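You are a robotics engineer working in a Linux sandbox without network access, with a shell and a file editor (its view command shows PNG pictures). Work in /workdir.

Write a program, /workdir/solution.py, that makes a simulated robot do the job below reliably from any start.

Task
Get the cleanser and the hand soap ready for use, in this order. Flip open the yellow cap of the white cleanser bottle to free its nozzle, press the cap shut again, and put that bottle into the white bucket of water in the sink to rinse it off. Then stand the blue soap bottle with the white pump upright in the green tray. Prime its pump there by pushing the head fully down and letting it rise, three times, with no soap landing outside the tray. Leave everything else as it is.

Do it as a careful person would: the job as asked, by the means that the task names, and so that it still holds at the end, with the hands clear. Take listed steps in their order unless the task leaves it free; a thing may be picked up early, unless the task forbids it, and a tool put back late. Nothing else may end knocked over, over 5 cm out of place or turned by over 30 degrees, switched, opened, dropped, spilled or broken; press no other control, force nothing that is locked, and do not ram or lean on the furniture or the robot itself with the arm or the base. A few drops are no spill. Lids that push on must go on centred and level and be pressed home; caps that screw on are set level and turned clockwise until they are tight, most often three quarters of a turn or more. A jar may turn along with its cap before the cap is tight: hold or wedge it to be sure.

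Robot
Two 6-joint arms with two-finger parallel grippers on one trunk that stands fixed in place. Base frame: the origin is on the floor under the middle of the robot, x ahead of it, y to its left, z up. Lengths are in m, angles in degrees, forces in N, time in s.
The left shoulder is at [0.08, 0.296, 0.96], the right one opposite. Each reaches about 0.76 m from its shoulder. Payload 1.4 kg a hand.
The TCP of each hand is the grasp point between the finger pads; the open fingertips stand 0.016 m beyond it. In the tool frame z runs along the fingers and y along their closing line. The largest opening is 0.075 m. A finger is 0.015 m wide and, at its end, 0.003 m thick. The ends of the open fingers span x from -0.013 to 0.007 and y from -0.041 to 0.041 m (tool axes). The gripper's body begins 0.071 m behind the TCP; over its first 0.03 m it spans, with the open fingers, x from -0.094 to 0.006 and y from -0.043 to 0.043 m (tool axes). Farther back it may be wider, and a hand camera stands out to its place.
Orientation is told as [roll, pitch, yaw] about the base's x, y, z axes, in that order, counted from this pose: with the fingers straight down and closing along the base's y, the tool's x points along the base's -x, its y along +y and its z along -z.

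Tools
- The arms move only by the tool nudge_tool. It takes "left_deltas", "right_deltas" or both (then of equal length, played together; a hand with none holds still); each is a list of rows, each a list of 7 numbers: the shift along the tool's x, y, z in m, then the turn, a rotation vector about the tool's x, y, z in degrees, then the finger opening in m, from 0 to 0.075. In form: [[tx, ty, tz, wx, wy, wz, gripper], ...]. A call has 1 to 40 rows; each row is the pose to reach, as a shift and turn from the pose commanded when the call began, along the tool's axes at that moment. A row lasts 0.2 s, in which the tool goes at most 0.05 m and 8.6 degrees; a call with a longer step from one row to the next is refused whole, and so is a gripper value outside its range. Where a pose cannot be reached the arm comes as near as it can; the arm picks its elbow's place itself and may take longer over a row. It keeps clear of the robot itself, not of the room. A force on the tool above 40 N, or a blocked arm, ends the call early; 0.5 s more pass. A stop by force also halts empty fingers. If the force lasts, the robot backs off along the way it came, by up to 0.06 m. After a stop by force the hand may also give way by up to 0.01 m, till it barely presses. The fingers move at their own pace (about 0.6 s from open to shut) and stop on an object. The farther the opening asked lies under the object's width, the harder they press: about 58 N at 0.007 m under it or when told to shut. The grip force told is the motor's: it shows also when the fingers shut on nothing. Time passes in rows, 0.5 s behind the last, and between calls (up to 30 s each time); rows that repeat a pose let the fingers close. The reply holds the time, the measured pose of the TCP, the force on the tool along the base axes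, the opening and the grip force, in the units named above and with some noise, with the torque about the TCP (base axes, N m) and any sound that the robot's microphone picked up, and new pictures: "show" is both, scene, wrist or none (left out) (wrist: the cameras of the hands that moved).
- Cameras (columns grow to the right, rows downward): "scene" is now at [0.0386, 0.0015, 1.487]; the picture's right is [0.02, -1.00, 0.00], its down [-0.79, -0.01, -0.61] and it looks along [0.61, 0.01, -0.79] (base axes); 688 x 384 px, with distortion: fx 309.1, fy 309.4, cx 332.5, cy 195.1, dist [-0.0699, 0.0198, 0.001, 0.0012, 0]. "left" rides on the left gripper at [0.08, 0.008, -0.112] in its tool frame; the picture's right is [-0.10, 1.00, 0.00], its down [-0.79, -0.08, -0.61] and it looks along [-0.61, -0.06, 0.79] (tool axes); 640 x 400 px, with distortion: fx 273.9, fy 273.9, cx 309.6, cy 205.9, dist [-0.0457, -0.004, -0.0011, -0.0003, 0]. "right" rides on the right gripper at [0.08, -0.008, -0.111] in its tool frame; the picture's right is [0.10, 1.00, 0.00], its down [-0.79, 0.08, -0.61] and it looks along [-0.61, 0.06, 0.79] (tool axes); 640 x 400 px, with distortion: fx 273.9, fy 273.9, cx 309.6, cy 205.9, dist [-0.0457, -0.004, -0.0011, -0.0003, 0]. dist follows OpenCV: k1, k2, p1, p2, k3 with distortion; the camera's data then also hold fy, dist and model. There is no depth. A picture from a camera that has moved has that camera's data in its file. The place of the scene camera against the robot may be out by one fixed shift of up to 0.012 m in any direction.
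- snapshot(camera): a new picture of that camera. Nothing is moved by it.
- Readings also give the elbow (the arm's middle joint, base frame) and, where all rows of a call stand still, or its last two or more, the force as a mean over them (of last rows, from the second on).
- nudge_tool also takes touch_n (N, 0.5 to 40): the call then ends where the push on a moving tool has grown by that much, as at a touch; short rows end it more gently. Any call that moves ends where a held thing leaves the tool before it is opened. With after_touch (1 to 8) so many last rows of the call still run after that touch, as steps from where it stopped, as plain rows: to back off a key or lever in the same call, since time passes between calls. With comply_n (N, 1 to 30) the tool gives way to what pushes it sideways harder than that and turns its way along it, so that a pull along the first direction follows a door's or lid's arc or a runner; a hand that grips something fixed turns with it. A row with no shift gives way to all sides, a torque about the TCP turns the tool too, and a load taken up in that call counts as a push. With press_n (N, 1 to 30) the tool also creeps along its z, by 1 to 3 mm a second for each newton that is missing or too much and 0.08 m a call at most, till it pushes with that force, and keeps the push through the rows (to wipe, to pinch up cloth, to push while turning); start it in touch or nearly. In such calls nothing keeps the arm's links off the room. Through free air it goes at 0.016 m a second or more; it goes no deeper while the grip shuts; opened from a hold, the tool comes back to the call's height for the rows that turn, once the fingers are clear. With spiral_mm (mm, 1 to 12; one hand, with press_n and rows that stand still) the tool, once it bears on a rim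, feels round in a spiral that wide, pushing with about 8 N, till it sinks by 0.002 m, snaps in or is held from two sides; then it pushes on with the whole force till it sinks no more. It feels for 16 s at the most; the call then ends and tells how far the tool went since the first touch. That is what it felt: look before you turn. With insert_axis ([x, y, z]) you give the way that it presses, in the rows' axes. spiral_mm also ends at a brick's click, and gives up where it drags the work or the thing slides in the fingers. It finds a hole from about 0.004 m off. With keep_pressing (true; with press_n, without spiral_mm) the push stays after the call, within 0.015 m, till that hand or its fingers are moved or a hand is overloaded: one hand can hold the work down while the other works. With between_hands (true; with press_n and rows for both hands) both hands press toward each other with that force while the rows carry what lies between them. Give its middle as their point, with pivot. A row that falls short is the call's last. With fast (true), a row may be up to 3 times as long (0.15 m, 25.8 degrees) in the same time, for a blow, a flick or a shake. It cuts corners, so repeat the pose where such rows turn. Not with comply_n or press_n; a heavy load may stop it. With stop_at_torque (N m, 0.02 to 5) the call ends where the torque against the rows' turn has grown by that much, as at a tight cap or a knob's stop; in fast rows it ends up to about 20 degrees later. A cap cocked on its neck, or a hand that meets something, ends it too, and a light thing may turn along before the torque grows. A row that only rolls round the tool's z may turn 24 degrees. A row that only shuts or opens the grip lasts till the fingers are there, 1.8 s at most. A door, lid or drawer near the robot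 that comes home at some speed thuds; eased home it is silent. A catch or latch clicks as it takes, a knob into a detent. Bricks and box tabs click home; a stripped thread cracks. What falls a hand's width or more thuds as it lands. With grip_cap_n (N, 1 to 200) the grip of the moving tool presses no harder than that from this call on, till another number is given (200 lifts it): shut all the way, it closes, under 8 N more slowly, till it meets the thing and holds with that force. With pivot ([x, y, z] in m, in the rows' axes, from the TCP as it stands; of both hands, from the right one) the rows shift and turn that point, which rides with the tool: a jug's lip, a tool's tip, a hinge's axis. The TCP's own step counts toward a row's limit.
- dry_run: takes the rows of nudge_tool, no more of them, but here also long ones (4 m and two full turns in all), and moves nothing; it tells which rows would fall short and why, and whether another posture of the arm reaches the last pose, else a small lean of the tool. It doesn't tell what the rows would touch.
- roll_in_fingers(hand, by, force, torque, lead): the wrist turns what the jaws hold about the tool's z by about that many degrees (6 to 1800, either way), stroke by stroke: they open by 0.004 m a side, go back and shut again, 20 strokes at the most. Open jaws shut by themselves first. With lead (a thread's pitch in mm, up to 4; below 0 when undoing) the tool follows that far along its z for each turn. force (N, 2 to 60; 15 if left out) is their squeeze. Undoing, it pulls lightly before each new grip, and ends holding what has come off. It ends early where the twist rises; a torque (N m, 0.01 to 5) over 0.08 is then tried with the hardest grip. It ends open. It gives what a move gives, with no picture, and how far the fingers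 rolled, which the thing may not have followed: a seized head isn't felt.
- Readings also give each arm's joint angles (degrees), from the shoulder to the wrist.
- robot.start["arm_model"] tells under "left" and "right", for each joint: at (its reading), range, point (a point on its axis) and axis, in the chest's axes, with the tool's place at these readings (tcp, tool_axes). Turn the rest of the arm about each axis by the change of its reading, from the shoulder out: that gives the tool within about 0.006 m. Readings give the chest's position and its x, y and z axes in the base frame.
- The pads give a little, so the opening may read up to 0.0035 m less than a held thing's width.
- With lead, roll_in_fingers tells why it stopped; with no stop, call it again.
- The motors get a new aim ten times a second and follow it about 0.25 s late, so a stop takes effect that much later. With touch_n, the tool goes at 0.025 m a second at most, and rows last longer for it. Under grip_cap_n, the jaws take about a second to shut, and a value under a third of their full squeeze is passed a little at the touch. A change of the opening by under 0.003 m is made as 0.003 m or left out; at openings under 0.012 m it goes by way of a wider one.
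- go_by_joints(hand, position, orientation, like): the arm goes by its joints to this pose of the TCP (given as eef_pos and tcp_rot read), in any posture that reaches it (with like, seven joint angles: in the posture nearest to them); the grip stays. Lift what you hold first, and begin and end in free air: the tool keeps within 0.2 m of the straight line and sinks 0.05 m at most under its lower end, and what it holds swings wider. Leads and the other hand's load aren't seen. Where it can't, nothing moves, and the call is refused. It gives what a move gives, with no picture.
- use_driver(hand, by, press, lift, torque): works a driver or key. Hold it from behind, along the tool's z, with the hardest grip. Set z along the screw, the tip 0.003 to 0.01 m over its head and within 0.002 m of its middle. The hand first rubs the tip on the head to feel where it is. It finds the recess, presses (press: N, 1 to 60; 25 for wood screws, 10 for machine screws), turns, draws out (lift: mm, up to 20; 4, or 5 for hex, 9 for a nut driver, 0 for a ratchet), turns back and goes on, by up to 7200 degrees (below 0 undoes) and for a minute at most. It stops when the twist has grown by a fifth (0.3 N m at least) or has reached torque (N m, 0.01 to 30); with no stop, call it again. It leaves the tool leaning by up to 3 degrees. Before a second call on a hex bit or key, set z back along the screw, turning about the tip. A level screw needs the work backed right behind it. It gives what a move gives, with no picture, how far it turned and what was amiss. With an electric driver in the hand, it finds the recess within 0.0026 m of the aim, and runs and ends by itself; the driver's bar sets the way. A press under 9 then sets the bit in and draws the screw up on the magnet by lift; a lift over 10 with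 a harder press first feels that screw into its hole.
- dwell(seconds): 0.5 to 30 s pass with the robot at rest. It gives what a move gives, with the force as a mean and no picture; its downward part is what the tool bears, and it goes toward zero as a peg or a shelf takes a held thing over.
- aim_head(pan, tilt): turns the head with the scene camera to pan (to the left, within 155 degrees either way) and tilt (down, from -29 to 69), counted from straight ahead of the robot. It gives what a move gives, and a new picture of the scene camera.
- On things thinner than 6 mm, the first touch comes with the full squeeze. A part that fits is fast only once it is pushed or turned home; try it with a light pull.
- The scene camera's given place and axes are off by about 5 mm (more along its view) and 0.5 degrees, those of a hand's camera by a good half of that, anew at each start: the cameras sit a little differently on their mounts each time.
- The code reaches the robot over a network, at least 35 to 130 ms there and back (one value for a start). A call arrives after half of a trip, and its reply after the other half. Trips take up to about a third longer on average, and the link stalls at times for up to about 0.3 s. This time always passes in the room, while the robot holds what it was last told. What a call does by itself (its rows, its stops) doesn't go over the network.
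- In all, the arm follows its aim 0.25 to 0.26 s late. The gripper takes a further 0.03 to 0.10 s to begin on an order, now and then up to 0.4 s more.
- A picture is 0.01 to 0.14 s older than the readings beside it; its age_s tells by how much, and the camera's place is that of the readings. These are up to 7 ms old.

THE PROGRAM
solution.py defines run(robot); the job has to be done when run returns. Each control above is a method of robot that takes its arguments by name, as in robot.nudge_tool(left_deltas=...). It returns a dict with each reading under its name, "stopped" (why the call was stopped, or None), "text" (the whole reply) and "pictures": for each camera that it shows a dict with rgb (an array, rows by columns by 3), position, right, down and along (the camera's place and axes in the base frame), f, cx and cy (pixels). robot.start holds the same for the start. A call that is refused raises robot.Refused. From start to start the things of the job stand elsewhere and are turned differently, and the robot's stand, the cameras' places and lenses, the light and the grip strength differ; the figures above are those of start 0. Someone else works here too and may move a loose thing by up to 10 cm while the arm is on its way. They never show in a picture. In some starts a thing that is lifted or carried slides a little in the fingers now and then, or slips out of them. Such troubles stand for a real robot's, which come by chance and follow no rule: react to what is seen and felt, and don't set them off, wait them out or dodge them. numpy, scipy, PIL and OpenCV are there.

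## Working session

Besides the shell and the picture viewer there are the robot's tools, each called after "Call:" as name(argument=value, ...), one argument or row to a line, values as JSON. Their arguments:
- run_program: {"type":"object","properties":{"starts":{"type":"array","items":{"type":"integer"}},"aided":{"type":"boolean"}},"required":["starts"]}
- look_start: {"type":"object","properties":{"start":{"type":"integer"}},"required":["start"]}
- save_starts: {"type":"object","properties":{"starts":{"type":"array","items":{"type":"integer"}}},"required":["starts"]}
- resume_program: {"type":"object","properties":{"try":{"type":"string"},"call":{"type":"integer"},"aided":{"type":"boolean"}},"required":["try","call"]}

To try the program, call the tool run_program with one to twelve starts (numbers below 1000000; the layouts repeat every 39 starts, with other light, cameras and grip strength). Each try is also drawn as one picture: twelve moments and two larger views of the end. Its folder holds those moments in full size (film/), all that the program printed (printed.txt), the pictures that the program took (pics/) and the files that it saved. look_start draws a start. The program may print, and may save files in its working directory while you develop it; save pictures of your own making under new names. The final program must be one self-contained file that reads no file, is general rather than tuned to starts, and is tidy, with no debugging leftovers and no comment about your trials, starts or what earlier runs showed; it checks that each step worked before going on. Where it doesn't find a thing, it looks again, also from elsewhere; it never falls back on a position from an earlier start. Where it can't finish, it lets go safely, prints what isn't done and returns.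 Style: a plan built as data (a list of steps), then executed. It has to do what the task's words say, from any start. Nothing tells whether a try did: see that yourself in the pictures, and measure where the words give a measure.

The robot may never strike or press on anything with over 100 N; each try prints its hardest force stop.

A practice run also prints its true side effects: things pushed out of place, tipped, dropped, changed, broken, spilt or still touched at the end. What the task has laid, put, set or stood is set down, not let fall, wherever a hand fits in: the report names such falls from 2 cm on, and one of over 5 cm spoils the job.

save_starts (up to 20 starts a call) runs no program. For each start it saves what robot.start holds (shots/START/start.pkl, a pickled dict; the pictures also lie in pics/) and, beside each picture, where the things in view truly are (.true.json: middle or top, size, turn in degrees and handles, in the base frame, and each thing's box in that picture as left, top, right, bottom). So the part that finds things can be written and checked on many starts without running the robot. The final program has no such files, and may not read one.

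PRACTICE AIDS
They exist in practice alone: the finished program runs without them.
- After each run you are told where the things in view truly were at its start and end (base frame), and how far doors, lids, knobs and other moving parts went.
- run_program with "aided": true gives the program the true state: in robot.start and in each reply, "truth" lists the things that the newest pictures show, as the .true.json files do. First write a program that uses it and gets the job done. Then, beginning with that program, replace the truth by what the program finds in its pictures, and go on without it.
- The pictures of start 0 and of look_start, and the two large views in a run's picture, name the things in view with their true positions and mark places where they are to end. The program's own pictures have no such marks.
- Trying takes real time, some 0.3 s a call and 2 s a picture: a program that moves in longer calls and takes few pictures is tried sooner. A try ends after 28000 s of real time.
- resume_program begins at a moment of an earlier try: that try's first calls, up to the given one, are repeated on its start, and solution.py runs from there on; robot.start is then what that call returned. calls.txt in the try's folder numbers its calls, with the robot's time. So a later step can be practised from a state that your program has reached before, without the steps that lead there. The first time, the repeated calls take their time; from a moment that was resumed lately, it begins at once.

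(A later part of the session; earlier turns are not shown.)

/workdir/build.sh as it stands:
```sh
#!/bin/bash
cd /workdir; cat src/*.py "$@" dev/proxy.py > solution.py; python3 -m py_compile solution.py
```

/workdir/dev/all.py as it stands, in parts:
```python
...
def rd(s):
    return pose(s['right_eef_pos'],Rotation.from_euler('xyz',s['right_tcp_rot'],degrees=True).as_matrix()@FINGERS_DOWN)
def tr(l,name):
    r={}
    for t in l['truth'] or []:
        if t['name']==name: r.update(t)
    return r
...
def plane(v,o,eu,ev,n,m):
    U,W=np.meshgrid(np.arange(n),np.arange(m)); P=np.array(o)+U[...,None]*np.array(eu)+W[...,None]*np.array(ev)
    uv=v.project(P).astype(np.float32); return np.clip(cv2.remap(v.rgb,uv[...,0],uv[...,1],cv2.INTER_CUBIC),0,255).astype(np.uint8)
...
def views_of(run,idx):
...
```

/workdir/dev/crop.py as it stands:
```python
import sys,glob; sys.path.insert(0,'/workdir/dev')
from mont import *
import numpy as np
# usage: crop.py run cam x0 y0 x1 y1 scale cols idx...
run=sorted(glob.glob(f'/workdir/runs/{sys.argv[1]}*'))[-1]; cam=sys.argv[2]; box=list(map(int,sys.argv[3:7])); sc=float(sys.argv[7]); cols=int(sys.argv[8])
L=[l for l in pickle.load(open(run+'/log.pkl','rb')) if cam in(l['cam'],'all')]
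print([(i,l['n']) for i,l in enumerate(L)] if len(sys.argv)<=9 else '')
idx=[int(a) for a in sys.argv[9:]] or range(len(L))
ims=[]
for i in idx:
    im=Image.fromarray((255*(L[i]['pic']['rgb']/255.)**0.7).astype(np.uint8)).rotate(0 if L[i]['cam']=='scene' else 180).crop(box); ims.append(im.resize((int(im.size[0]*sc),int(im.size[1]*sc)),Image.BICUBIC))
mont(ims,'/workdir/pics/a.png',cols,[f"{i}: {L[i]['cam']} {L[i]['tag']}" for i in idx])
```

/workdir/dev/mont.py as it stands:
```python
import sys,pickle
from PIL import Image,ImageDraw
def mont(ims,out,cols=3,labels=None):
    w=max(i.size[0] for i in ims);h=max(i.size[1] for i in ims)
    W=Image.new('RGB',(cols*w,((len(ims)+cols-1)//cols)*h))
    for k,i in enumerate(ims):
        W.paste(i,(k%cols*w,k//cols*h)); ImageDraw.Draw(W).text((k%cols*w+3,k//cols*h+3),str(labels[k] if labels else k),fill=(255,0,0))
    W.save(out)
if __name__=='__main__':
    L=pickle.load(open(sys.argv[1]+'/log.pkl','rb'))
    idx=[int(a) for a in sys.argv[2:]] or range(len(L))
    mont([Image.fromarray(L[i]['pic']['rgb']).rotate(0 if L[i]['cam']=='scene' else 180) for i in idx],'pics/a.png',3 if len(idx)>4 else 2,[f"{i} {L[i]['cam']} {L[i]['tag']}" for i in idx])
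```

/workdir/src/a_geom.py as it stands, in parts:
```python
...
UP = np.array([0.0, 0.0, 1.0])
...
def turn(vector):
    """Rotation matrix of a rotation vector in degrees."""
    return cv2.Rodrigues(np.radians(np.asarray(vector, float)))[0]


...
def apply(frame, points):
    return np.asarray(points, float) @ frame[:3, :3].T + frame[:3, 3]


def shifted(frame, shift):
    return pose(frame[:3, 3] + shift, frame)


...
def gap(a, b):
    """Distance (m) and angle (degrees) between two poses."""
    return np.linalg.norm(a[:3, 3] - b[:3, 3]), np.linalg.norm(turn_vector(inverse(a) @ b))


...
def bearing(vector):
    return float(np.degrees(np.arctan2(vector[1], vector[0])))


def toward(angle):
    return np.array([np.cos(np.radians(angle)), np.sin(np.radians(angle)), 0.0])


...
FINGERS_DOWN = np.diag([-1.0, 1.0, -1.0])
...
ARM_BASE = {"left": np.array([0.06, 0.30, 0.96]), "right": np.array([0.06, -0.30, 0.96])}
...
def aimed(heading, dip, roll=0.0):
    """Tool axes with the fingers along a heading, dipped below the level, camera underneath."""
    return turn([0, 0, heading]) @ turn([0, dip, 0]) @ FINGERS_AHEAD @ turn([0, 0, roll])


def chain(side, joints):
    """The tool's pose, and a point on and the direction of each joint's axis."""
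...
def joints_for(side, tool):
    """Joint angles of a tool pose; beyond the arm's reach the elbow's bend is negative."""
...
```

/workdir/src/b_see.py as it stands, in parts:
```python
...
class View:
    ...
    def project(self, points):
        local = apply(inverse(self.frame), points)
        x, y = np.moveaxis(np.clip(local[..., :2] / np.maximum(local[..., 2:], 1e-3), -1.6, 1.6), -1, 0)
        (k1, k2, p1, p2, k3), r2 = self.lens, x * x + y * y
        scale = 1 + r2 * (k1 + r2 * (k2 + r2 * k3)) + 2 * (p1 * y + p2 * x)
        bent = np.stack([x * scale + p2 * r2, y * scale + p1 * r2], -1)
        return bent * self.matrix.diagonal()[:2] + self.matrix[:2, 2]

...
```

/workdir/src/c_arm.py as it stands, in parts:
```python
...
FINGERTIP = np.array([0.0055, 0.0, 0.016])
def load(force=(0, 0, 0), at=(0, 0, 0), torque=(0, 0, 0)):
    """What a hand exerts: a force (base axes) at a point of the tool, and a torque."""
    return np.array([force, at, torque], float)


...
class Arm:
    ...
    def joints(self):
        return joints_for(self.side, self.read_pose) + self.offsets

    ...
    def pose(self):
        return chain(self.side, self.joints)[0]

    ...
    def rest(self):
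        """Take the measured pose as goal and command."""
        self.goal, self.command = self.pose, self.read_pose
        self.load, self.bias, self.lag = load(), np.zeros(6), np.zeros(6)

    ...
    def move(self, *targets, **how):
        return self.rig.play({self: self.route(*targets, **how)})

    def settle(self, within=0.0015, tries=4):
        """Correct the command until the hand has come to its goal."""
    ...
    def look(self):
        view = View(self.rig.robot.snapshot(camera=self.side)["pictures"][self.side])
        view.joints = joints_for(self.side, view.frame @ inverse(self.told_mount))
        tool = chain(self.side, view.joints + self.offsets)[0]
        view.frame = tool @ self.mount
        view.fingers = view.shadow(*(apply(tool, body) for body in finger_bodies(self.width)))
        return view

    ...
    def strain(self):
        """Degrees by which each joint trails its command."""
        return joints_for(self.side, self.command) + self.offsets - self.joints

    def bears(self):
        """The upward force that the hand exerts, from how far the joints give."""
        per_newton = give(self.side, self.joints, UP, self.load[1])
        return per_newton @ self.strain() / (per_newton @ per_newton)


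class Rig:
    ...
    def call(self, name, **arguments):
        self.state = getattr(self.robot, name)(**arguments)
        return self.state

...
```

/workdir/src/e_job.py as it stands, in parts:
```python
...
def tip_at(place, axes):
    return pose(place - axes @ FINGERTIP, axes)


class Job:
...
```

```bash
cd /workdir && head -22 runs/013_start9/printed.txt | cut -c1-220; python3 dev/crop.py 013 all 0 0 640 400 0.6 4 | tail -1 | cut -c1-900
```

```text
off [ 0.   0.8 -0.7  2.5 -1.   6.1] mount [-0.3 -1.2  1.3] D [-7.2  1.3 -0.7] tab -2 bucket ([-1.0, -2.0], -0.4) tray ([-6.0, -4.0], 0.2) front 0.428
  T 26 lid -0.0 body [0.525, -0.254, 0.931] -14.0 0 seen (np.float64(3.1), array([4.2, 0.6, 0.1])) err [1.1 0.5 0.7] 0.075
  T 28 lid -0.0 body [0.525, -0.254, 0.931] -14.0 0 seen (np.float64(2.6), array([ 0.3, -1.8, -0.1])) err [-0.8  0.7 -0.9] 0.075
  T 30 lid -0.0 body [0.525, -0.254, 0.931] -14.0 0 seen (np.float64(2.3), array([ 0.1, -0.2, -0.1])) err [-0.6 -0.  -0.5] 0.075
  T 33 lid 69.9 body [0.526, -0.255, 0.931] -14.0 1 seen (np.float64(70.9), array([-0.3,  1.4, -1.5])) err [-0.2  0.9 -1.2] 0.0428
  T 36 lid 69.9 body [0.525, -0.254, 0.931] -14.0 0 seen (np.float64(71.8), array([-1.5,  3.8, -1. ])) err [-2.   0.2 -2.5] 0.0558
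  T 38 lid 69.9 body [0.525, -0.254, 0.931] -14.0 0 seen (np.float64(70.9), array([-1.9,  0.2,  0.7])) err [-0.3  1.  -0.4] 0.0558
  T 44 lid 140.8 body [0.525, -0.254, 0.931] -14.0 0 seen (np.float64(143.6), array([-1.6,  4.3, -2. ])) err [-0.1  0.1  2.4] 0.0147
  T 46 lid 47.8 body [0.525, -0.254, 0.931] -14.0 0 seen (np.float64(49.0), array([ 0.4, -0.5, -0.7])) err [0.4 0.4 1.6] 0.0147
  T 49 lid 39.8 body [0.525, -0.254, 0.931] -14.0 0 seen (np.float64(41.1), array([-2.4,  2.7, -0.6])) err [ 0.  -0.5 -1.4] 0.0
  ~~ 51 heard click
  T 53 lid -0.0 body [0.525, -0.254, 0.931] -14.0 0 seen (np.float64(2.8), array([ 2.1, -1.8, -2.2])) err [ 2.3  0.8 -1. ] 0.0
  T 57 lid -0.0 body [0.525, -0.254, 0.931] -14.0 0 seen (np.float64(-0.1), array([ 3.3, -3. , -0.4])) err [ 0.9 -1.   0.2] 0.075
0.00020599218729466448 [0.6348 0.0726 0.8238] 0.029899451422376763
  !! 61 stopped in row 22 (right hand): the arm was blocked; the commanded pose is now the measured one
  T 63 lid -0.0 body [0.578, 0.011, 0.944] 50.0 2 at [0.58  0.018 1.046] err [0. 0. 0.] strain [-0.  -1.7 -0.8 -2.2  1.5  1. ] 0.0418
  !! 68 stopped in row 2 (right hand): the arm was blocked; the commanded pose is now the measured one
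  T 70 lid -0.0 body [0.609, 0.046, 0.751] 70.0 1 at [0.609 0.05  0.846] err [0. 0. 0.] strain [-0.  -1.4 -0.4 -0.9  1.3  2. ] 0.0415
  T 72 lid 0.4 body [0.628, 0.07, 0.729] 74.0 2 at [0.626 0.072 0.824] err [-8.3 -0.4 -0.1] strain [-0.3  1.5 -1.6 -1.8 -0.7 -1.4] 0.0415
  T 74 lid 0.4 body [0.628, 0.07, 0.729] 74.0 2 at [0.626 0.072 0.824] err [-8.3 -0.3 -0.1] strain [-0.3  1.4 -1.6 -1.9 -0.7 -1.4] 0.0415
  T 78 lid -0.0 body [0.628, 0.073, 0.729] 74.0 0 at [ 0.299 -0.47   1.101] err [-1.2  0.1  0.5] strain [-0.1 -0.5  0.7  0.1  0.3 -0. ] 0.0745
soap grip -1.836162986866988 21.099368942967125 0.18487774884966077 0.011599501044227585 nozzle rel 117.83616298686701
[(0, 4), (1, 6), (2, 8), (3, 10), (4, 12), (5, 14), (6, 16), (7, 18), (8, 20), (9, 22), (10, 24), (11, 26), (12, 28), (13, 30), (14, 33), (15, 36), (16, 38), (17, 44), (18, 46), (19, 49), (20, 53), (21, 57), (22, 63), (23, 70), (24, 72), (25, 74), (26, 78), (27, 80), (28, 82), (29, 84), (30, 86), (31, 90), (32, 92), (33, 95), (34, 100), (35, 101), (36, 103), (37, 105), (38, 107), (39, 110), (40, 112), (41, 120), (42, 123), (43, 125), (44, 127), (45, 129), (46, 131), (47, 133), (48, 135), (49, 138), (50, 141), (51, 144), (52, 146), (53, 148), (54, 150), (55, 153), (56, 156), (57, 159), (58, 162), (59, 165)]
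```

View /workdir/runs/013_start9/film.png

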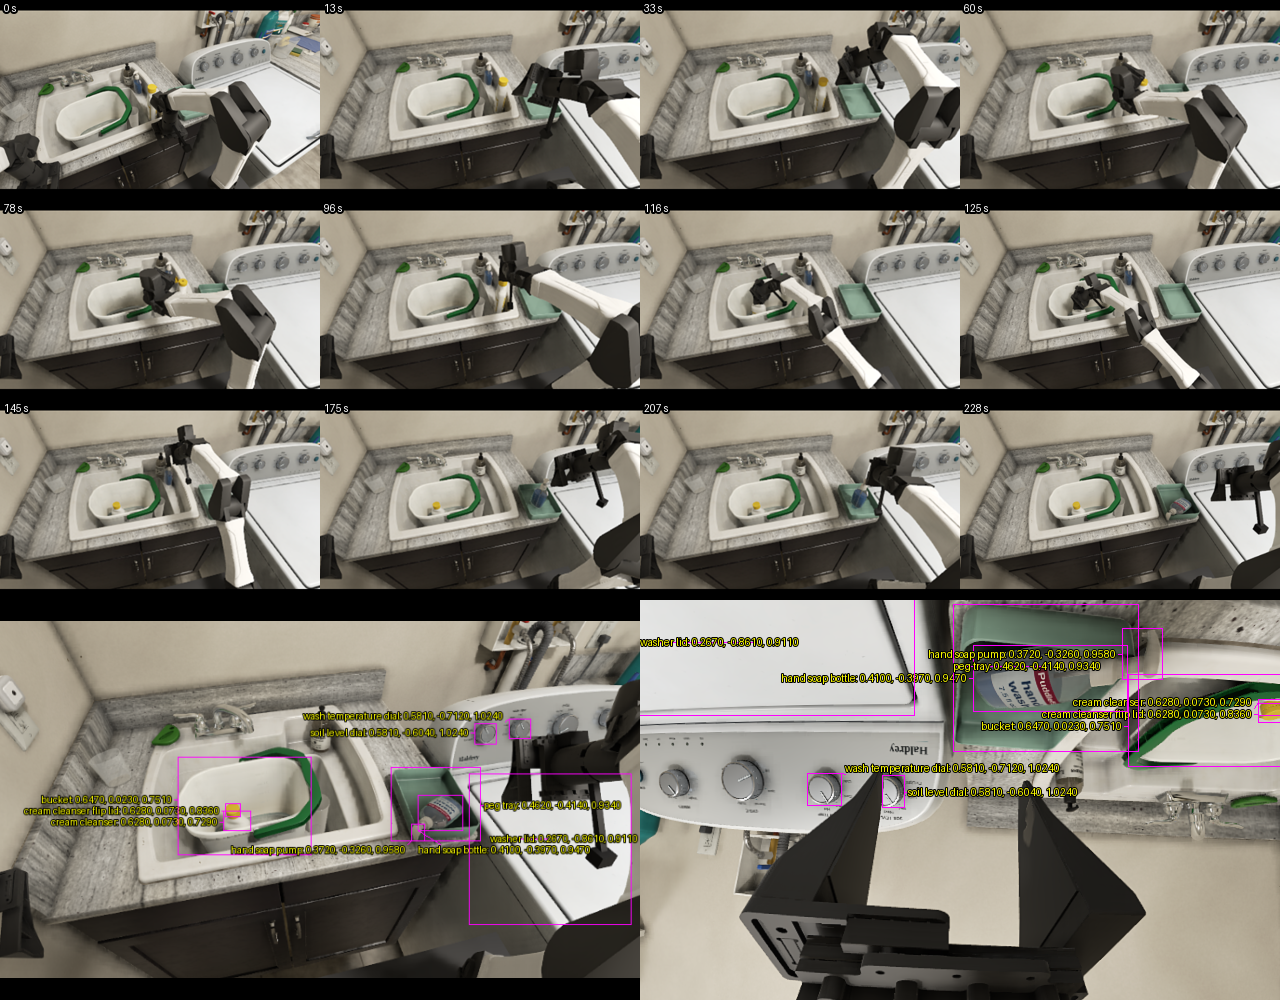

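```bash
cd /workdir && cat > dev/track.py <<'E'
import sys; sys.path.insert(0,'/workdir/dev')
from all import *
import glob
C=pickle.load(open(sorted(glob.glob(f'/workdir/runs/{sys.argv[1]}*'))[-1]+'/calls.pkl','rb')); a,b=int(sys.argv[2]),int(sys.argv[3])
np.set_printoptions(precision=1)
cmd=None
for n,name,kw,s in C:
    rows=0
    if name=='go_by_joints' and kw['hand']=='right':
        cmd=pose(kw['position'],Rotation.from_euler('xyz',kw['orientation'],degrees=True).as_matrix()@FINGERS_DOWN)
    if name=='nudge_tool' and cmd is not None and 'right_deltas' in kw:
        rows=len(kw['right_deltas']); k=int(s['stopped'].split('row ')[1].split()[0].strip(':'))-1 if s['stopped'] and 'in row' in s['stopped'] else -1
        r=kw['right_deltas'][k]; cmd=cmd@pose(r[:3],turn(r[3:6]))
    if a<=n<=b: print(n,name[:5],rows,'t',s['time_s'],'at',rd(s)[:3,3]*1e3,'q',joints_for('right',rd(s)).round().astype(int),'c-m',joints_for('right',cmd)-joints_for('right',rd(s)),'dx',((cmd-rd(s))[:3,3]*1e3).round().astype(int),'F',np.array(s['right_wrist_force']).round().astype(int),s['right_grip_width'],s['stopped'] or '')
    if s['stopped']: cmd=rd(s)
E
python3 dev/track.py 013 58 76; python3 dev/track.py 013 121 150; python3 - <<'E'
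import pickle
C=pickle.load(open('/workdir/runs/013_start9/calls.pkl','rb'))
for n,name,kw,s in C:
    if n in (61,62): print(s['text'][-330:])
E
```

```text
58 nudge 3 t 100.6 at [ 527.4 -257.  1034.8] q [ 12 -86  93  23 -23   9] c-m [-0.2  0.3  0.5 -0.2  0.2  0.4] dx [ 0 -1 -5] F [0 1 1] 0.075 
59 nudge 2 t 102.3 at [ 527.7 -257.6 1033.5] q [ 12 -85  93  23 -23  10] c-m [-0.2  0.1  0.5 -0.3  0.5  0. ] dx [ 0  0 -4] F [-2 -1  1] 0.0415 
60 nudge 2 t 103.3 at [ 528.7 -257.9 1035.8] q [ 12 -85  93  23 -23   9] c-m [-0.1 -2.  -1.4 -6.6 -0.8  0.1] dx [16  0 49] F [-6 -1 -9] 0.0415 
61 nudge 22 t 109.0 at [ 587.3   25.5 1087.2] q [ 28 -41  13  60  19 -15] c-m [  0.3  -7.1   0.9 -15.9   1.6  -0.3] dx [  5  11 125] F [ -8  -3 -11] 0.0415 stopped in row 22 (right hand): the arm was blocked; the commanded pose is now the measured one
62 go_by 0 t 109.8 at [ 586.9   20.1 1056.6] q [ 28 -39  14  62  17 -16] c-m [-0.  -1.7 -0.8 -2.2  1.5  1. ] dx [ 0  5 31] F [10  6 -2] 0.0418 
64 nudge 10 t 112.6 at [619.6  57.2 903. ] q [ 26 -23  19  45  34 -27] c-m [-0.4  0.1 -2.4 -6.9  3.8 -1.2] dx [18 14 38] F [ 1  0 -1] 0.0415 
65 nudge 2 t 113.6 at [621.1  57.7 904.5] q [ 26 -22  17  45  34 -27] c-m [-0.3 -1.3 -1.9 -7.8  3.8 -1.8] dx [19 15 53] F [-8 -2 -3] 0.0415 
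66 nudge 2 t 114.6 at [628.5  62.7 907. ] q [ 26 -20  14  44  36 -30] c-m [-0.1 -4.   0.6 -7.4  2.7  0. ] dx [12 12 65] F [-13  -6  -8] 0.0415 
67 nudge 2 t 115.7 at [624.   65.2 890.4] q [ 26 -20  17  42  37 -29] c-m [ 0.1 -5.  -1.  -6.1  2.8  0.3] dx [12 15 83] F [10  5 -7] 0.0415 
68 nudge 2 t 117.2 at [620.1  58.7 878.5] q [ 26 -19  17  45  35 -29] c-m [ 0.1 -6.1 -1.  -9.7  4.8  1.3] dx [ 16  23 108] F [ 3  2 -3] 0.0415 stopped in row 2 (right hand): the arm was blocked; the commanded pose is now the measured one
69 go_by 0 t 118.0 at [618.1  53.3 857. ] q [ 26 -18  17  45  34 -31] c-m [-0.  -1.4 -0.4 -0.9  1.3  2. ] dx [ 2  5 21] F [-12  -4  -6] 0.0415 
71 nudge 15 t 121.8 at [634.8  75.4 835.5] q [ 26 -13  18  30  40 -30] c-m [-0.3  1.5 -1.6 -1.8 -0.7 -1.4] dx [10 -1 -1] F [-8 -3  2] 0.0415 
72 aim_h 0 t 122.9 at [634.8  75.4 835.5] q [ 26 -13  18  30  40 -30] c-m [-0.3  1.5 -1.6 -1.8 -0.7 -1.4] dx [10 -1 -1] F [-8 -4  2] 0.0415 
73 nudge 1 t 123.8 at [634.8  75.5 835.5] q [ 26 -13  18  31  40 -30] c-m [-0.3  1.4 -1.6 -1.9 -0.7 -1.4] dx [10 -1 -1] F [-8 -3  2] 0.0415 
74 aim_h 0 t 124.9 at [634.8  75.5 835.5] q [ 26 -13  18  31  40 -30] c-m [-0.3  1.4 -1.6 -1.9 -0.7 -1.4] dx [10 -1 -1] F [-7 -3  2] 0.0415 
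75 nudge 2 t 126.1 at [640.7  76.1 838.1] q [ 26 -12  17  29  40 -31] c-m [-0.2  0.9 -0.7 -0.7 -0.4 -0.3] dx [ 4 -2 -4] F [-12  -6   1] 0.0645 
76 nudge 20 t 130.9 at [ 594.6   28.6 1139.2] q [ 28 -45  17  52  19 -14] c-m [-0.1 -0.5 -0.6  0.3 -0.2  0.2] dx [-1 -2  8] F [7 3 3] 0.0645 
121 nudge 2 t 189.5 at [ 444.5 -415.4 1097.8] q [-16 -97  84  49   0  -5] c-m [-0.2 -0.   0.2  0.4  0.1  0.1] dx [-2  0 -3] F [ 3 -1  3] 0.0 
122 nudge 2 t 190.6 at [ 444.  -416.8 1097.2] q [-16 -97  84  49   0  -5] c-m [ 0.1  0.3  0.6  1.8 -0.1  0.1] dx [ -6   2 -12] F [3 0 3] 0.0 
124 nudge 3 t 191.9 at [ 443.9 -416.5 1096.8] q [-16 -97  84  49   0  -5] c-m [ 0.1  0.9  1.2  3.6 -0.1  0.1] dx [-12   4 -24] F [3 0 5] 0.0 
126 nudge 3 t 193.3 at [ 443.1 -415.2 1094.3] q [-16 -97  85  49   0  -5] c-m [-0.1  1.5  1.5  5.4 -0.   0.1] dx [-18   5 -34] F [ 0 -1  4] 0.0 
128 nudge 3 t 194.7 at [ 442.5 -415.7 1091.9] q [-16 -97  85  49   0  -5] c-m [ 0.   1.9  2.2  7.  -0.1  0.1] dx [-25   7 -45] F [0 0 7] 0.0 
130 nudge 3 t 196.0 at [ 442.6 -415.3 1089. ] q [-16 -97  85  49   0  -5] c-m [-0.   2.2  2.9  8.6 -0.   0. ] dx [-33   9 -55] F [-1  0  8] 0.0 
132 nudge 4 t 197.6 at [ 442.8 -414.9 1085.2] q [-16 -97  86  49   0  -5] c-m [-0.1  3.   3.6 11.6 -0.1  0. ] dx [-46  13 -69] F [ 2  0 11] 0.0 
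134 nudge 4 t 199.2 at [ 442.3 -414.8 1082.4] q [-16 -97  87  48   0  -5] c-m [-0.1  3.8  4.4 14.3 -0.1  0. ] dx [-59  17 -82] F [ 0  0 13] 0.0 
136 nudge 9 t 201.7 at [ 445.8 -415.9 1097.2] q [-16 -96  84  49   0  -5] c-m [-0.1  0.3 -0.4  0.8 -0.1  0.1] dx [-1 -1 -1] F [2 1 0] 0.0 
137 nudge 3 t 203.0 at [ 444.1 -415.7 1115. ] q [-16 -95  79  54   0  -5] c-m [-0.1  0.4 -0.7  0.5 -0.1  0. ] dx [ 0 -1  1] F [-4  1 -4] 0.0 
139 nudge 4 t 204.5 at [ 439.1 -414.7 1115.1] q [ -16 -107   99   31    0   -6] c-m [ 0.2 -0.7  0.7 -0.7 -0.3 -0.1] dx [-1  1  1] F [ 2 -2  3] 0.0 
140 nudge 3 t 205.7 at [ 437.7 -414.8 1099.6] q [ -16 -108  103   27    0   -6] c-m [ 0.3 -0.4  0.7 -0.9 -0.4 -0.1] dx [0 1 1] F [ 4 -1  3] 0.0 
142 nudge 2 t 206.9 at [ 438.5 -414.4 1097.3] q [ -16 -108  104   26    0   -6] c-m [ 0.1 -0.4  0.8 -0.8 -0.1 -0.2] dx [-1  0 -1] F [0 0 1] 0.0 
143 nudge 3 t 208.1 at [ 438.5 -414.8 1096.1] q [ -16 -108  105   25    0   -6] c-m [ 0.2  0.4  0.7  2.6 -0.2 -0.1] dx [ -6   2 -17] F [ 1 -2  3] 0.0 
145 nudge 3 t 209.5 at [ 437.6 -415.5 1094.9] q [ -16 -108  105   25    0   -6] c-m [ 0.3  0.9  1.3  4.8 -0.2 -0. ] dx [-12   5 -33] F [ 2 -1  5] 0.0 
147 nudge 3 t 210.8 at [ 436.7 -415.4 1092.6] q [ -16 -108  105   25   -1   -6] c-m [ 0.2  1.5  1.7  7.1  0.1 -0.1] dx [-19   7 -47] F [ 0 -1  5] 0.0 
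149 nudge 3 t 212.4 at [ 411.1 -408.7 1033.4] q [ -16 -107  108   34   -1   -6] c-m [0.1 0.4 0.  0.9 0.4 0.3] dx [-1  3 -5] F [-3  0 -2] 0.0 
0.198, 1.133]
right joints allow a turn about the tool's z of: [60.0, -100.0]
chest position: [-0.0, -0.0001, 0.9601]
chest axes: [[1.0, 0.0, -0.0001], [0.0, 1.0, 0.0], [0.0001, 0.0, 1.0]]
head pan, tilt: [-12.1, 48.1]
stops so far: 1
stopped in row 22 (right hand): the arm was blocked; the commanded pose is now the measured one
: [0.05, -0.24, 0.09]
right_grip_width: 0.0418
right_grasp_force: 58.7
right_joint angles: [27.8, 50.6, 0.0, 28.4, 48.3, 72.8, -15.5]
right_elbow: [0.2581, -0.1959, 1.128]
chest position: [0.0002, -0.0001, 0.9601]
chest axes: [[1.0, 0.0, -0.0002], [0.0, 1.0, 0.0], [0.0002, 0.0, 1.0]]
head pan, tilt: [-12.1, 48.1]
stops so far: 1
```

```bash
cd /workdir && cat >> dev/proxy.py <<'E'
def restore(robot,run,n):
    import glob
    d=sorted(glob.glob(f'/workdir/runs/{run}*'))[-1]; C=_pk.load(open(d+'/calls.pkl','rb')); off,mount,told,D,sh=_pk.load(open(d+'/cal.pkl','rb'))
    robot.start={**[c for c in C if c[0]<=n][-1][3],'pictures':{c:robot.snapshot(camera=c)['pictures'][c] for c in('left','right')}}
    j=Job(robot); a=j.arm; a.offsets,a.mount,a.told_mount,robot.D,j.scene_shift=off,mount,told,D,sh; a.rest()
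    for k,name,kw,s in C:
        if k>n: break
        if name=='go_by_joints' and kw['hand']=='right': a.command=pose(kw['position'],Rotation.from_euler('xyz',kw['orientation'],degrees=True).as_matrix()@FINGERS_DOWN)
        if name=='nudge_tool' and 'right_deltas' in kw: r=kw['right_deltas'][-1]; a.command=a.command@pose(r[:3],turn(r[3:6])); a.opening=r[6]
    return j
E
cat > dev/e6.py <<'E'

def main(robot):
    j=restore(robot,'013',60); a=j.arm; a.load=load(6.8*UP)
    def p(*x): print(PX.n,a.pose[:3,3].round(3),a.joints.round(),'strain',a.strain().round(1),'lag %.3f %.1f'%gap(a.command,a.read_pose),'F %.1f'%a.bears(),*x)
    a.move(shifted(a.goal,.16*UP)); p()
    for r in (0.50,0.54,0.57,0.59,0.60,.61):
        s=a.move(pose(ARM_BASE['right']+r*toward(30)+0.23*UP,aimed(40,20))); p(r)
        if s: return
    for d in (10,0,-10):
      for r in (0.62,0.66,0.69,.71,.73):
        T=pose(ARM_BASE['right']+r*toward(25)+0.23*UP,aimed(25,d))
        if joints_for('right',T)[2]<10: continue
        s=a.move(T); p(r,d)
        if s: return
E
./build.sh dev/e6.py; sed -n 58,62p runs/013_start9/calls.txt | cut -c1-150
```

```text
58 100.6 s nudge_tool
59 102.3 s nudge_tool
60 103.3 s nudge_tool
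61 109.0 s nudge_tool
62 109.8 s go_by_joints
```

Call:
resume_program(
  try="013_start9",
  call=60,
  aided=true,
)

```text
start 9: the program ran to its end; ended at 119 s after 12 calls; force stops 0; side effects: cream cleaner is still touched; cream cleaner lid is still touched; picture: runs/014_start9/film.png
truly, at the start (base frame, m): cream cleanser flip lid middle [0.525, -0.254, 1.038], turned to -0.0 degrees (shut 0.0, open 150.0); cream cleanser middle [0.525, -0.254, 0.931], turned -14.0 degrees; bucket middle [0.653, 0.029, 0.751], turned -84.0 degrees; hand soap bottle middle [0.753, -0.259, 0.894], turned -79.0 degrees; hand soap pump middle [0.751, -0.256, 0.976], slid to -0.0 (shut 0.0, open 0.009); peg tray middle [0.462, -0.424, 0.934], turned 174.0 degrees; bucket handle middle [0.667, -0.106, 0.886], turned to -0.0 degrees (shut 0.0, open 164.0); tall plastic cup middle [0.665, -0.182, 0.695], turned -90.0 degrees; measuring cup middle [0.727, 0.362, 0.957], turned -63.0 degrees
truly, at the end (base frame, m): cream cleanser flip lid middle [0.605, -0.048, 1.055], turned to 0.1 degrees (shut 0.0, open 150.0); cream cleanser middle [0.595, -0.054, 0.948], turned 28.0 degrees; bucket middle [0.652, 0.029, 0.751], turned -84.0 degrees; hand soap bottle middle [0.753, -0.259, 0.894], turned -79.0 degrees; hand soap pump middle [0.751, -0.256, 0.976], slid to -0.0 (shut 0.0, open 0.009); bucket handle middle [0.666, -0.107, 0.886], turned to -0.0 degrees (shut 0.0, open 164.0); swivel spout middle [0.814, 0.038, 1.019], turned to 35.5 degrees (shut -35.0, open 60.0); cold tap handle middle [0.877, 0.025, 0.969], turned to 0.0 degrees (shut 0.0, open 80.0); castile soap pump middle [0.846, -0.233, 0.98], slid to -0.0 (shut 0.0, open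 0.009); hot tap handle middle [0.876, 0.138, 0.969], turned to 0.0 degrees (shut 0.0, open 80.0); castile soap bottle middle [0.851, -0.234, 0.897], turned -90.0 degrees; tall plastic cup middle [0.665, -0.182, 0.695], turned -90.0 degrees; silicone scrubber middle [0.884, 0.244, 0.935], turned -90.0 degrees; peg tray middle [0.462, -0.424, 0.934], turned 174.0 degrees; measuring cup middle [0.727, 0.362, 0.957], turned -63.0 degrees
truly, parts that move: cream cleanser flip lid turns from 0 (shut) to 150 (open) degrees: -0 at the start, -0 to 140.8 on the way, 0.1 at the end; hand soap pump slides from 0 (shut) to 9 (open) mm: -0 at the start, -0 to -0 on the way, -0 at the end; bucket handle turns from 0 (shut) to 164 (open) degrees: -0 at the start, -0 to -0 on the way, -0 at the end; soil level dial turns from 0 (shut) to 114 (open) degrees: 76 at the start, 76 to 76 on the way, 76 at the end; wash temperature dial turns from 0 (shut) to 114 (open) degrees: 76 at the start, 76 to 76 on the way, 76 at the end; washer lid turns from 0 (shut) to 103 (open) degrees: -0 at the start, -0 to -0 on the way, -0 at the end; swivel spout turns from -35 (shut) to 60 (open) degrees: 35.5 at the start, 35.5 to 35.5 on the way, 35.5 at the end; castile soap pump slides from 0 (shut) to 9 (open) mm: -0 at the start, -0 to -0 on the way, -0 at the end
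3 [ 0.525 -0.257  1.188] [ 12. -78.  46.  64. -24.  15.] strain [-0.  -1.4 -2.8 -5.9 -1.3  0.1] lag 0.050 10.2 F 6.2
4 [ 0.492 -0.049  1.184] [ 26. -82.  61.  42.  13.  -5.] strain [ 0.2 -1.9 -3.3 -8.7  0.6 -0.4] lag 0.076 14.1 F 7.5 0.5
5 [ 0.529 -0.03   1.19 ] [ 27. -72.  47.  45.  12.  -5.] strain [ 0.2 -2.3 -2.4 -7.6  0.4  0. ] lag 0.069 12.3 F 6.5 0.54
6 [ 0.555 -0.016  1.19 ] [ 27. -62.  34.  49.  12.  -5.] strain [ 0.3 -2.7 -1.6 -8.2  0.2  0.3] lag 0.070 12.4 F 6.8 0.57
7 [ 0.574 -0.005  1.189] [ 27. -54.  21.  54.  12.  -4.] strain [ 0.4 -3.3 -1.  -8.1  0.1  0.1] lag 0.072 12.4 F 6.8 0.59
8 [ 0.581 -0.001  1.193] [ 27. -48.   8.  60.  12.  -4.] strain [ 0.4 -3.8  0.8 -9.  -0.1  0.3] lag 0.068 11.9 F 7.2 0.6
9 [0.591 0.007 1.078] [ 27. -38.   7.  66.  11.  -4.] strain [-0.   0.4 -7.5 -2.6  0.9  0. ] lag 0.058 9.8 F 3.8 0.61
10 [ 0.624 -0.04   1.182] [ 25. -58.  38.  32.  -0.   0.] strain [ -0.1  -4.3  -0.8 -11.1   0.    0.2] lag 0.099 16.2 F 8.3 0.62 10
  !! 11 stopped in row 2 (right hand): the arm was blocked; the commanded pose is now the measured one
12 [ 0.606 -0.047  1.045] [ 25. -60.  61.  25.  -1.   1.] strain [-0.  -1.9 -1.3 -6.4  0.1 -0.2] lag 0.056 9.6 F 5.4 0.62 0
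```

```bash
cd /workdir && cat > dev/e6.py <<'E'

def main(robot):
    j=restore(robot,'013',60); a=j.arm; a.load=load(6.8*UP)
    def p(*x): print(PX.n,PX.last['time_s'],a.pose[:3,3].round(3),a.joints.round(),'strain',a.strain().round(1),'lag %.3f %.1f'%gap(a.command,a.read_pose),'F %.1f'%a.bears(),*x)
    a.park=lambda *x,**k: a.rest()
    a.move(shifted(a.goal,.16*UP)); p()
    s=None
    for q in ([27,-85,50,60,0,0],[27,-85,50,50,0,0],[27,-85,50,40,0,0],[27,-85,50,30,0,0],[27,-70,40,30,0,0],[27,-55,30,25,0,0],[27,-60,28,20,0,0],[27,-65,25,15,0,0]):
        s=a.move(chain('right',q)[0],by_joints=True); p(q)
        if s: break
        s=a.move(rows=10); p('hold')
        if s: break
    for k in range(2): j.rig.call('dwell',seconds=1); p('dwell')
E
./build.sh dev/e6.py
```

```text
(no output)
```

Call:
resume_program(
  try="013_start9",
  call=60,
)

```text
start 9: the program ran to its end; ended at 122 s after 11 calls; force stops 0; side effects: cream cleaner is still touched; cream cleaner lid is still touched; picture: runs/015_start9/film.png
truly, at the start (base frame, m): cream cleanser flip lid middle [0.525, -0.254, 1.038], turned to -0.0 degrees (shut 0.0, open 150.0); cream cleanser middle [0.525, -0.254, 0.931], turned -14.0 degrees; bucket middle [0.653, 0.029, 0.751], turned -84.0 degrees; hand soap bottle middle [0.753, -0.259, 0.894], turned -79.0 degrees; hand soap pump middle [0.751, -0.256, 0.976], slid to -0.0 (shut 0.0, open 0.009); peg tray middle [0.462, -0.424, 0.934], turned 174.0 degrees; bucket handle middle [0.667, -0.106, 0.886], turned to -0.0 degrees (shut 0.0, open 164.0); tall plastic cup middle [0.665, -0.182, 0.695], turned -90.0 degrees; measuring cup middle [0.727, 0.362, 0.957], turned -63.0 degrees
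truly, at the end (base frame, m): cream cleanser flip lid middle [0.485, -0.084, 1.24], turned to 0.3 degrees (shut 0.0, open 150.0); cream cleanser middle [0.483, -0.087, 1.132], turned 31.0 degrees; bucket middle [0.653, 0.029, 0.751], turned -84.0 degrees; hand soap bottle middle [0.753, -0.259, 0.894], turned -79.0 degrees; peg tray top [0.462, -0.424, 0.918], turned 174.0 degrees; hand soap pump middle [0.751, -0.256, 0.976], slid to -0.0 (shut 0.0, open 0.009); bucket handle middle [0.667, -0.106, 0.886], turned to -0.0 degrees (shut 0.0, open 164.0); swivel spout middle [0.814, 0.038, 1.019], turned to 35.5 degrees (shut -35.0, open 60.0)
truly, parts that move: cream cleanser flip lid turns from 0 (shut) to 150 (open) degrees: -0 at the start, -0 to 0.4 on the way, 0.3 at the end; hand soap pump slides from 0 (shut) to 9 (open) mm: -0 at the start, -0 to -0 on the way, -0 at the end; bucket handle turns from 0 (shut) to 164 (open) degrees: -0 at the start, -0 to -0 on the way, -0 at the end; castile soap pump slides from 0 (shut) to 9 (open) mm: -0 at the start, -0 to -0 on the way, -0 at the end; soil level dial turns from 0 (shut) to 114 (open) degrees: 76 at the start, 76 to 76 on the way, 76 at the end; swivel spout turns from -35 (shut) to 60 (open) degrees: 35.5 at the start, 35.5 to 35.5 on the way, 35.5 at the end
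3 105.6 [ 0.525 -0.257  1.188] [ 12. -78.  46.  64. -24.  15.] strain [-0.1 -1.3 -2.8 -5.9 -1.3  0.1] lag 0.051 10.2 F 6.2
4 108.6 [ 0.461 -0.095  1.222] [ 27. -85.  50.  60.   0.   0.] strain [ 0.2 -2.7 -2.  -8.1  0.1 -0.6] lag 0.066 12.8 F 7.2 [27, -85, 50, 60, 0, 0]
5 111.2 [ 0.46  -0.095  1.222] [ 27. -85.  51.  60.   0.   0.] strain [ 0.2 -2.7 -2.  -8.   0.1 -0.6] lag 0.066 12.8 F 7.2 hold
6 112.2 [ 0.479 -0.086  1.257] [ 27. -85.  50.  50.   0.  -0.] strain [ 0.4 -2.8 -2.1 -9.4 -0.1 -0. ] lag 0.077 14.3 F 7.5 [27, -85, 50, 50, 0, 0]
7 114.9 [ 0.479 -0.086  1.257] [ 27. -85.  50.  50.   0.  -0.] strain [ 0.4 -2.8 -2.  -9.4 -0.   0. ] lag 0.076 14.3 F 7.5 hold
8 115.9 [ 0.492 -0.079  1.295] [ 27. -85.  50.  41.   0.  -0.] strain [  0.3  -3.   -1.8 -11.   -0.    0. ] lag 0.086 15.7 F 8.1 [27, -85, 50, 40, 0, 0]
  !! 9 stopped in row 10 (right hand): the arm was blocked; the commanded pose is now the measured one
9 119.0 [ 0.486 -0.082  1.233] [ 27. -83.  52.  50.   0.  -0.] strain [0. 0. 0. 0. 0. 0.] lag 0.000 0.0 F 0.0 hold
10 120.6 [ 0.487 -0.081  1.231] [ 27. -83.  52.  51.   0.  -0.] strain [-0.  -0.3  0.1 -0.2  0.1  0. ] lag 0.003 0.4 F 0.2 dwell
11 122.3 [ 0.487 -0.081  1.231] [ 27. -83.  52.  51.   0.  -0.] strain [-0.  -0.3  0.1 -0.2  0.1  0. ] lag 0.003 0.4 F 0.2 dwell
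```

```bash
cd /workdir && python3 dev/crop.py 013 all 250 130 450 350 1.6 4 41 44 48 50 52 53 31 32
```

```text
(no output)
```

View /workdir/pics/a.png

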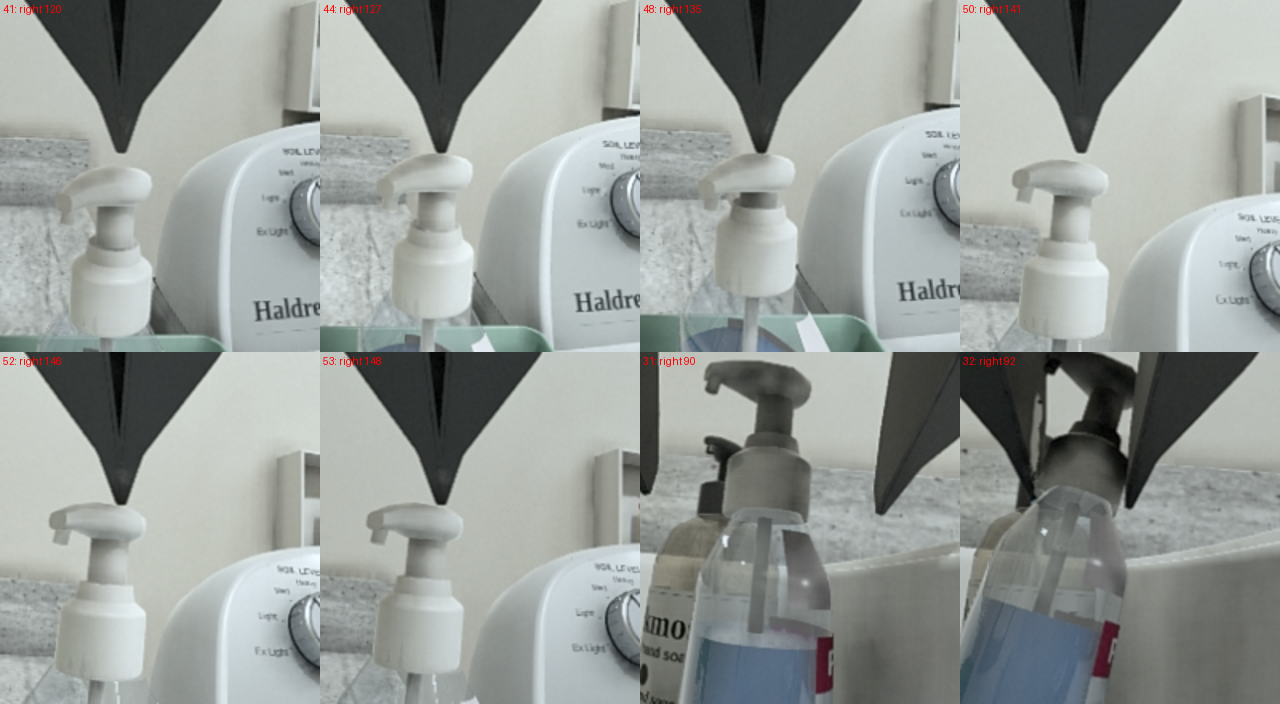

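```bash
cd /workdir && python3 - <<'E'
import sys; sys.path.insert(0,'/workdir/dev')
from all import *
V,D=views_of('013_*',[39,40,41,50])
print(tr(V[2].l,'hand soap pump'),D)
c=np.array([.4525,-.416,0])+D
ims=[]
for v in V:
    h=bearing(c-v.place); k=0.000125; eu=toward(h-90)*k
    im=plane(v,c-eu*230+[0,0,1.088],eu,[0,0,-k],380,600)
    im=np.clip((im-70.)*1.6,0,255).astype(np.uint8)
    for z in np.arange(-60,12,5): y=int((1.088-1.075-z/1000)/k+.5); im[y,:12]=(255,0,0); im[y,::10]=(255,0,0); cv2.putText(im,'%d'%z,(14,y+4),0,.35,(255,0,0))
    for x in range(30,380,40): im[::(3 if x==230 else 10),x]=(255,0,0)
    ims.append(Image.fromarray(im)); print(v.place,h,np.linalg.norm(v.place-c-[0,0,1.06]), v.project(apply(v.tool,FINGERTIP)), apply(v.tool,FINGERTIP)-c)
mont(ims,'/workdir/pics/a.png',4)
v=V[2]; print(v.grey[168:182,308:322].round().astype(int))
E
```

```text
{'name': 'hand soap pump', 'centre': [0.451, -0.413, 1.066], 'handles': [[0.453, -0.416, 1.075]], 'moves': 'slides', 'axis': [0.0, 0.0, -1.0], 'now': -0.0, 'shut_open': [0.0, 0.009]} [-0.007  0.001 -0.001]
[ 0.259 -0.468  1.135] 16.048059201596203 0.20871722878381635 [313.803 171.982] [-0.052 -0.012  1.096]
[ 0.313 -0.263  1.131] -49.092227828342494 0.21378108827590755 [313.803 171.982] [-0.036  0.046  1.097]
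[ 0.308 -0.382  1.104] -13.578447191583251 0.14800874574411335 [313.803 171.982] [ 0.004 -0.001  1.08 ]
[ 0.305 -0.381  1.065] -13.470865255199186 0.144549401244679 [313.803 171.982] [ 0.002 -0.001  1.079]
[[160 160 160 159 160 159 159 160 161 161 160 159 158 158]
 [159 159 160 161 160 159 160 162 162 161 159 157 158 159]
 [162 161 160 161 159 159 161 161 161 160 158 159 160 159]
 [162 160 159 161 161 161 161 160 159 159 159 160 160 160]
 [162 160 162 165 165 164 164 164 163 163 160 159 160 161]
 [161 164 165 165 158 153 159 166 166 167 163 160 161 161]
 [161 165 151 100  61  54  57  62  91 145 164 163 161 159]
 [164 159 112  46  22  24  23  22  35  85 146 164 159 156]
 [166 147  86  32  25  27  26  27  27  57 123 167 163 159]
 [167 130  60  28  28  28  27  29  26  34  90 159 165 158]
 [161 109  42  26  29  28  27  29  28  29  70 140 165 158]
 [143  78  30  27  30  29  27  28  29  27  49 114 163 160]
 [129  57  27  30  30  29  28  28  30  26  30  81 150 162]
 [109  40  27  32  32  30  28  28  30  29  28  64 133 165]]
```

View /workdir/pics/a.png

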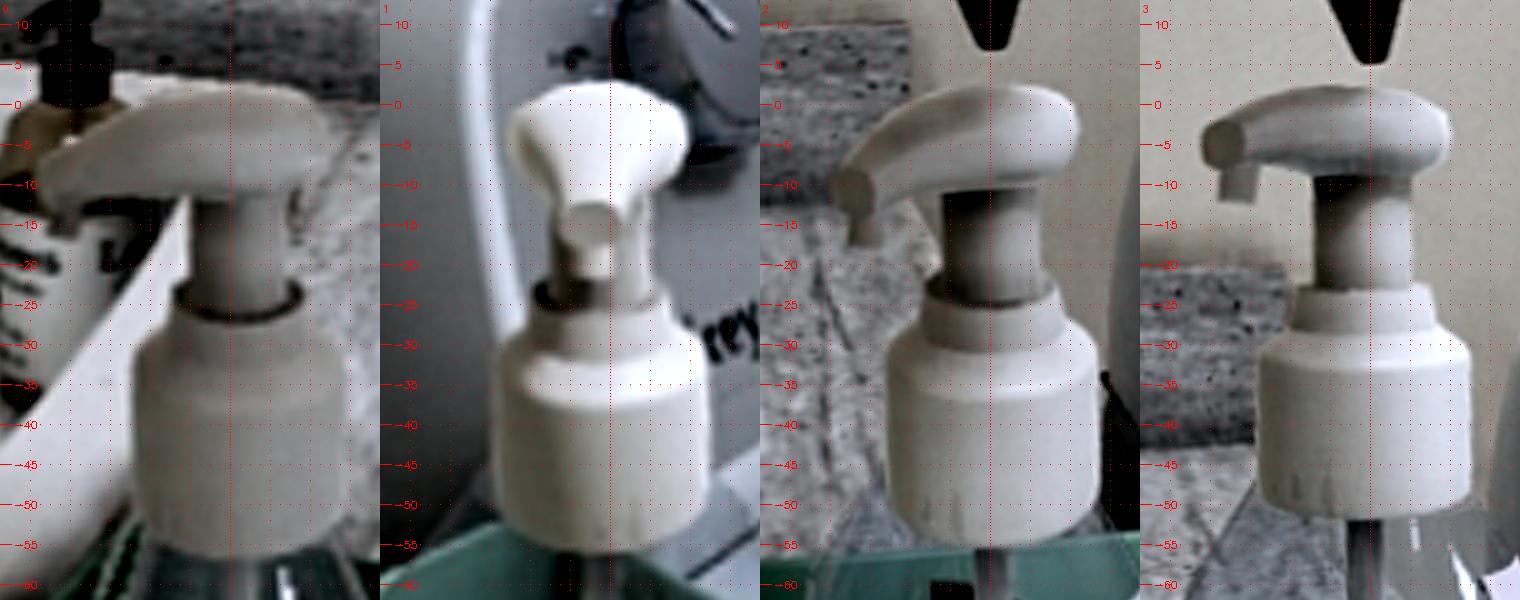

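```bash
cd /workdir && cat > dev/e6.py <<'E'

def main(robot):
    j=restore(robot,'013',137); a=j.arm
    def top():
        a.look(); return np.array(PX.T['hand soap pump']['handles'][0])+PX.D+[0.001,0.001,.002]
    s=top(); n=toward(127); m=toward(217); R=aimed(-15,45)
    for u,w in [(0,0),(-3,0),(-6,0),(4,0),(8,0),(14,0),(0,3),(0,6),(0,-3),(0,-6),(0,8),(-8,0)]:
        T=tip_at(s+(u*n+w*m)/1000,R)
        a.move(shifted(T,.006*UP),speed=.04); a.settle(.001); a.move(T,exert=load(-1.5*UP,FINGERTIP),speed=.02)
        e=(apply(a.pose,FINGERTIP)-s)*1e3; print((u,w),'-> %.1f %.1f z %.1f'%(e@n,e@m,e[2]),'F %.1f'%a.bears())
        a.move(shifted(T,.008*UP),exert=load(),speed=.04)
    s=top(); print(PX.T['hand soap bottle'])
    T=tip_at(s+.002*n,R); a.move(shifted(T,.004*UP),speed=.04); a.settle(.001); a.move(T,speed=.02)
    for f,rows in((10,1),(17,1),(17,10),(19,10),(21,10),(23,10),(25,10)):
        st=a.move(shifted(T,-.0008*min(f,17)*UP),exert=load(-f*UP,FINGERTIP),speed=.02,rows=rows); a.look()
        e=(apply(a.pose,FINGERTIP)-s)*1e3; print(f,'-> %.1f %.1f z %.1f'%(e@n,e@m,e[2]),'F %.1f'%a.bears(),'lag %.3f %.1f'%gap(a.command,a.read_pose),PX.T['hand soap pump']['now'],PX.T['hand soap bottle']['tilt'])
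        if st: break
    a.move(T,exert=load(),speed=.04); a.move(shifted(T,.02*UP))
E
./build.sh dev/e6.py
```

```text
(no output)
```

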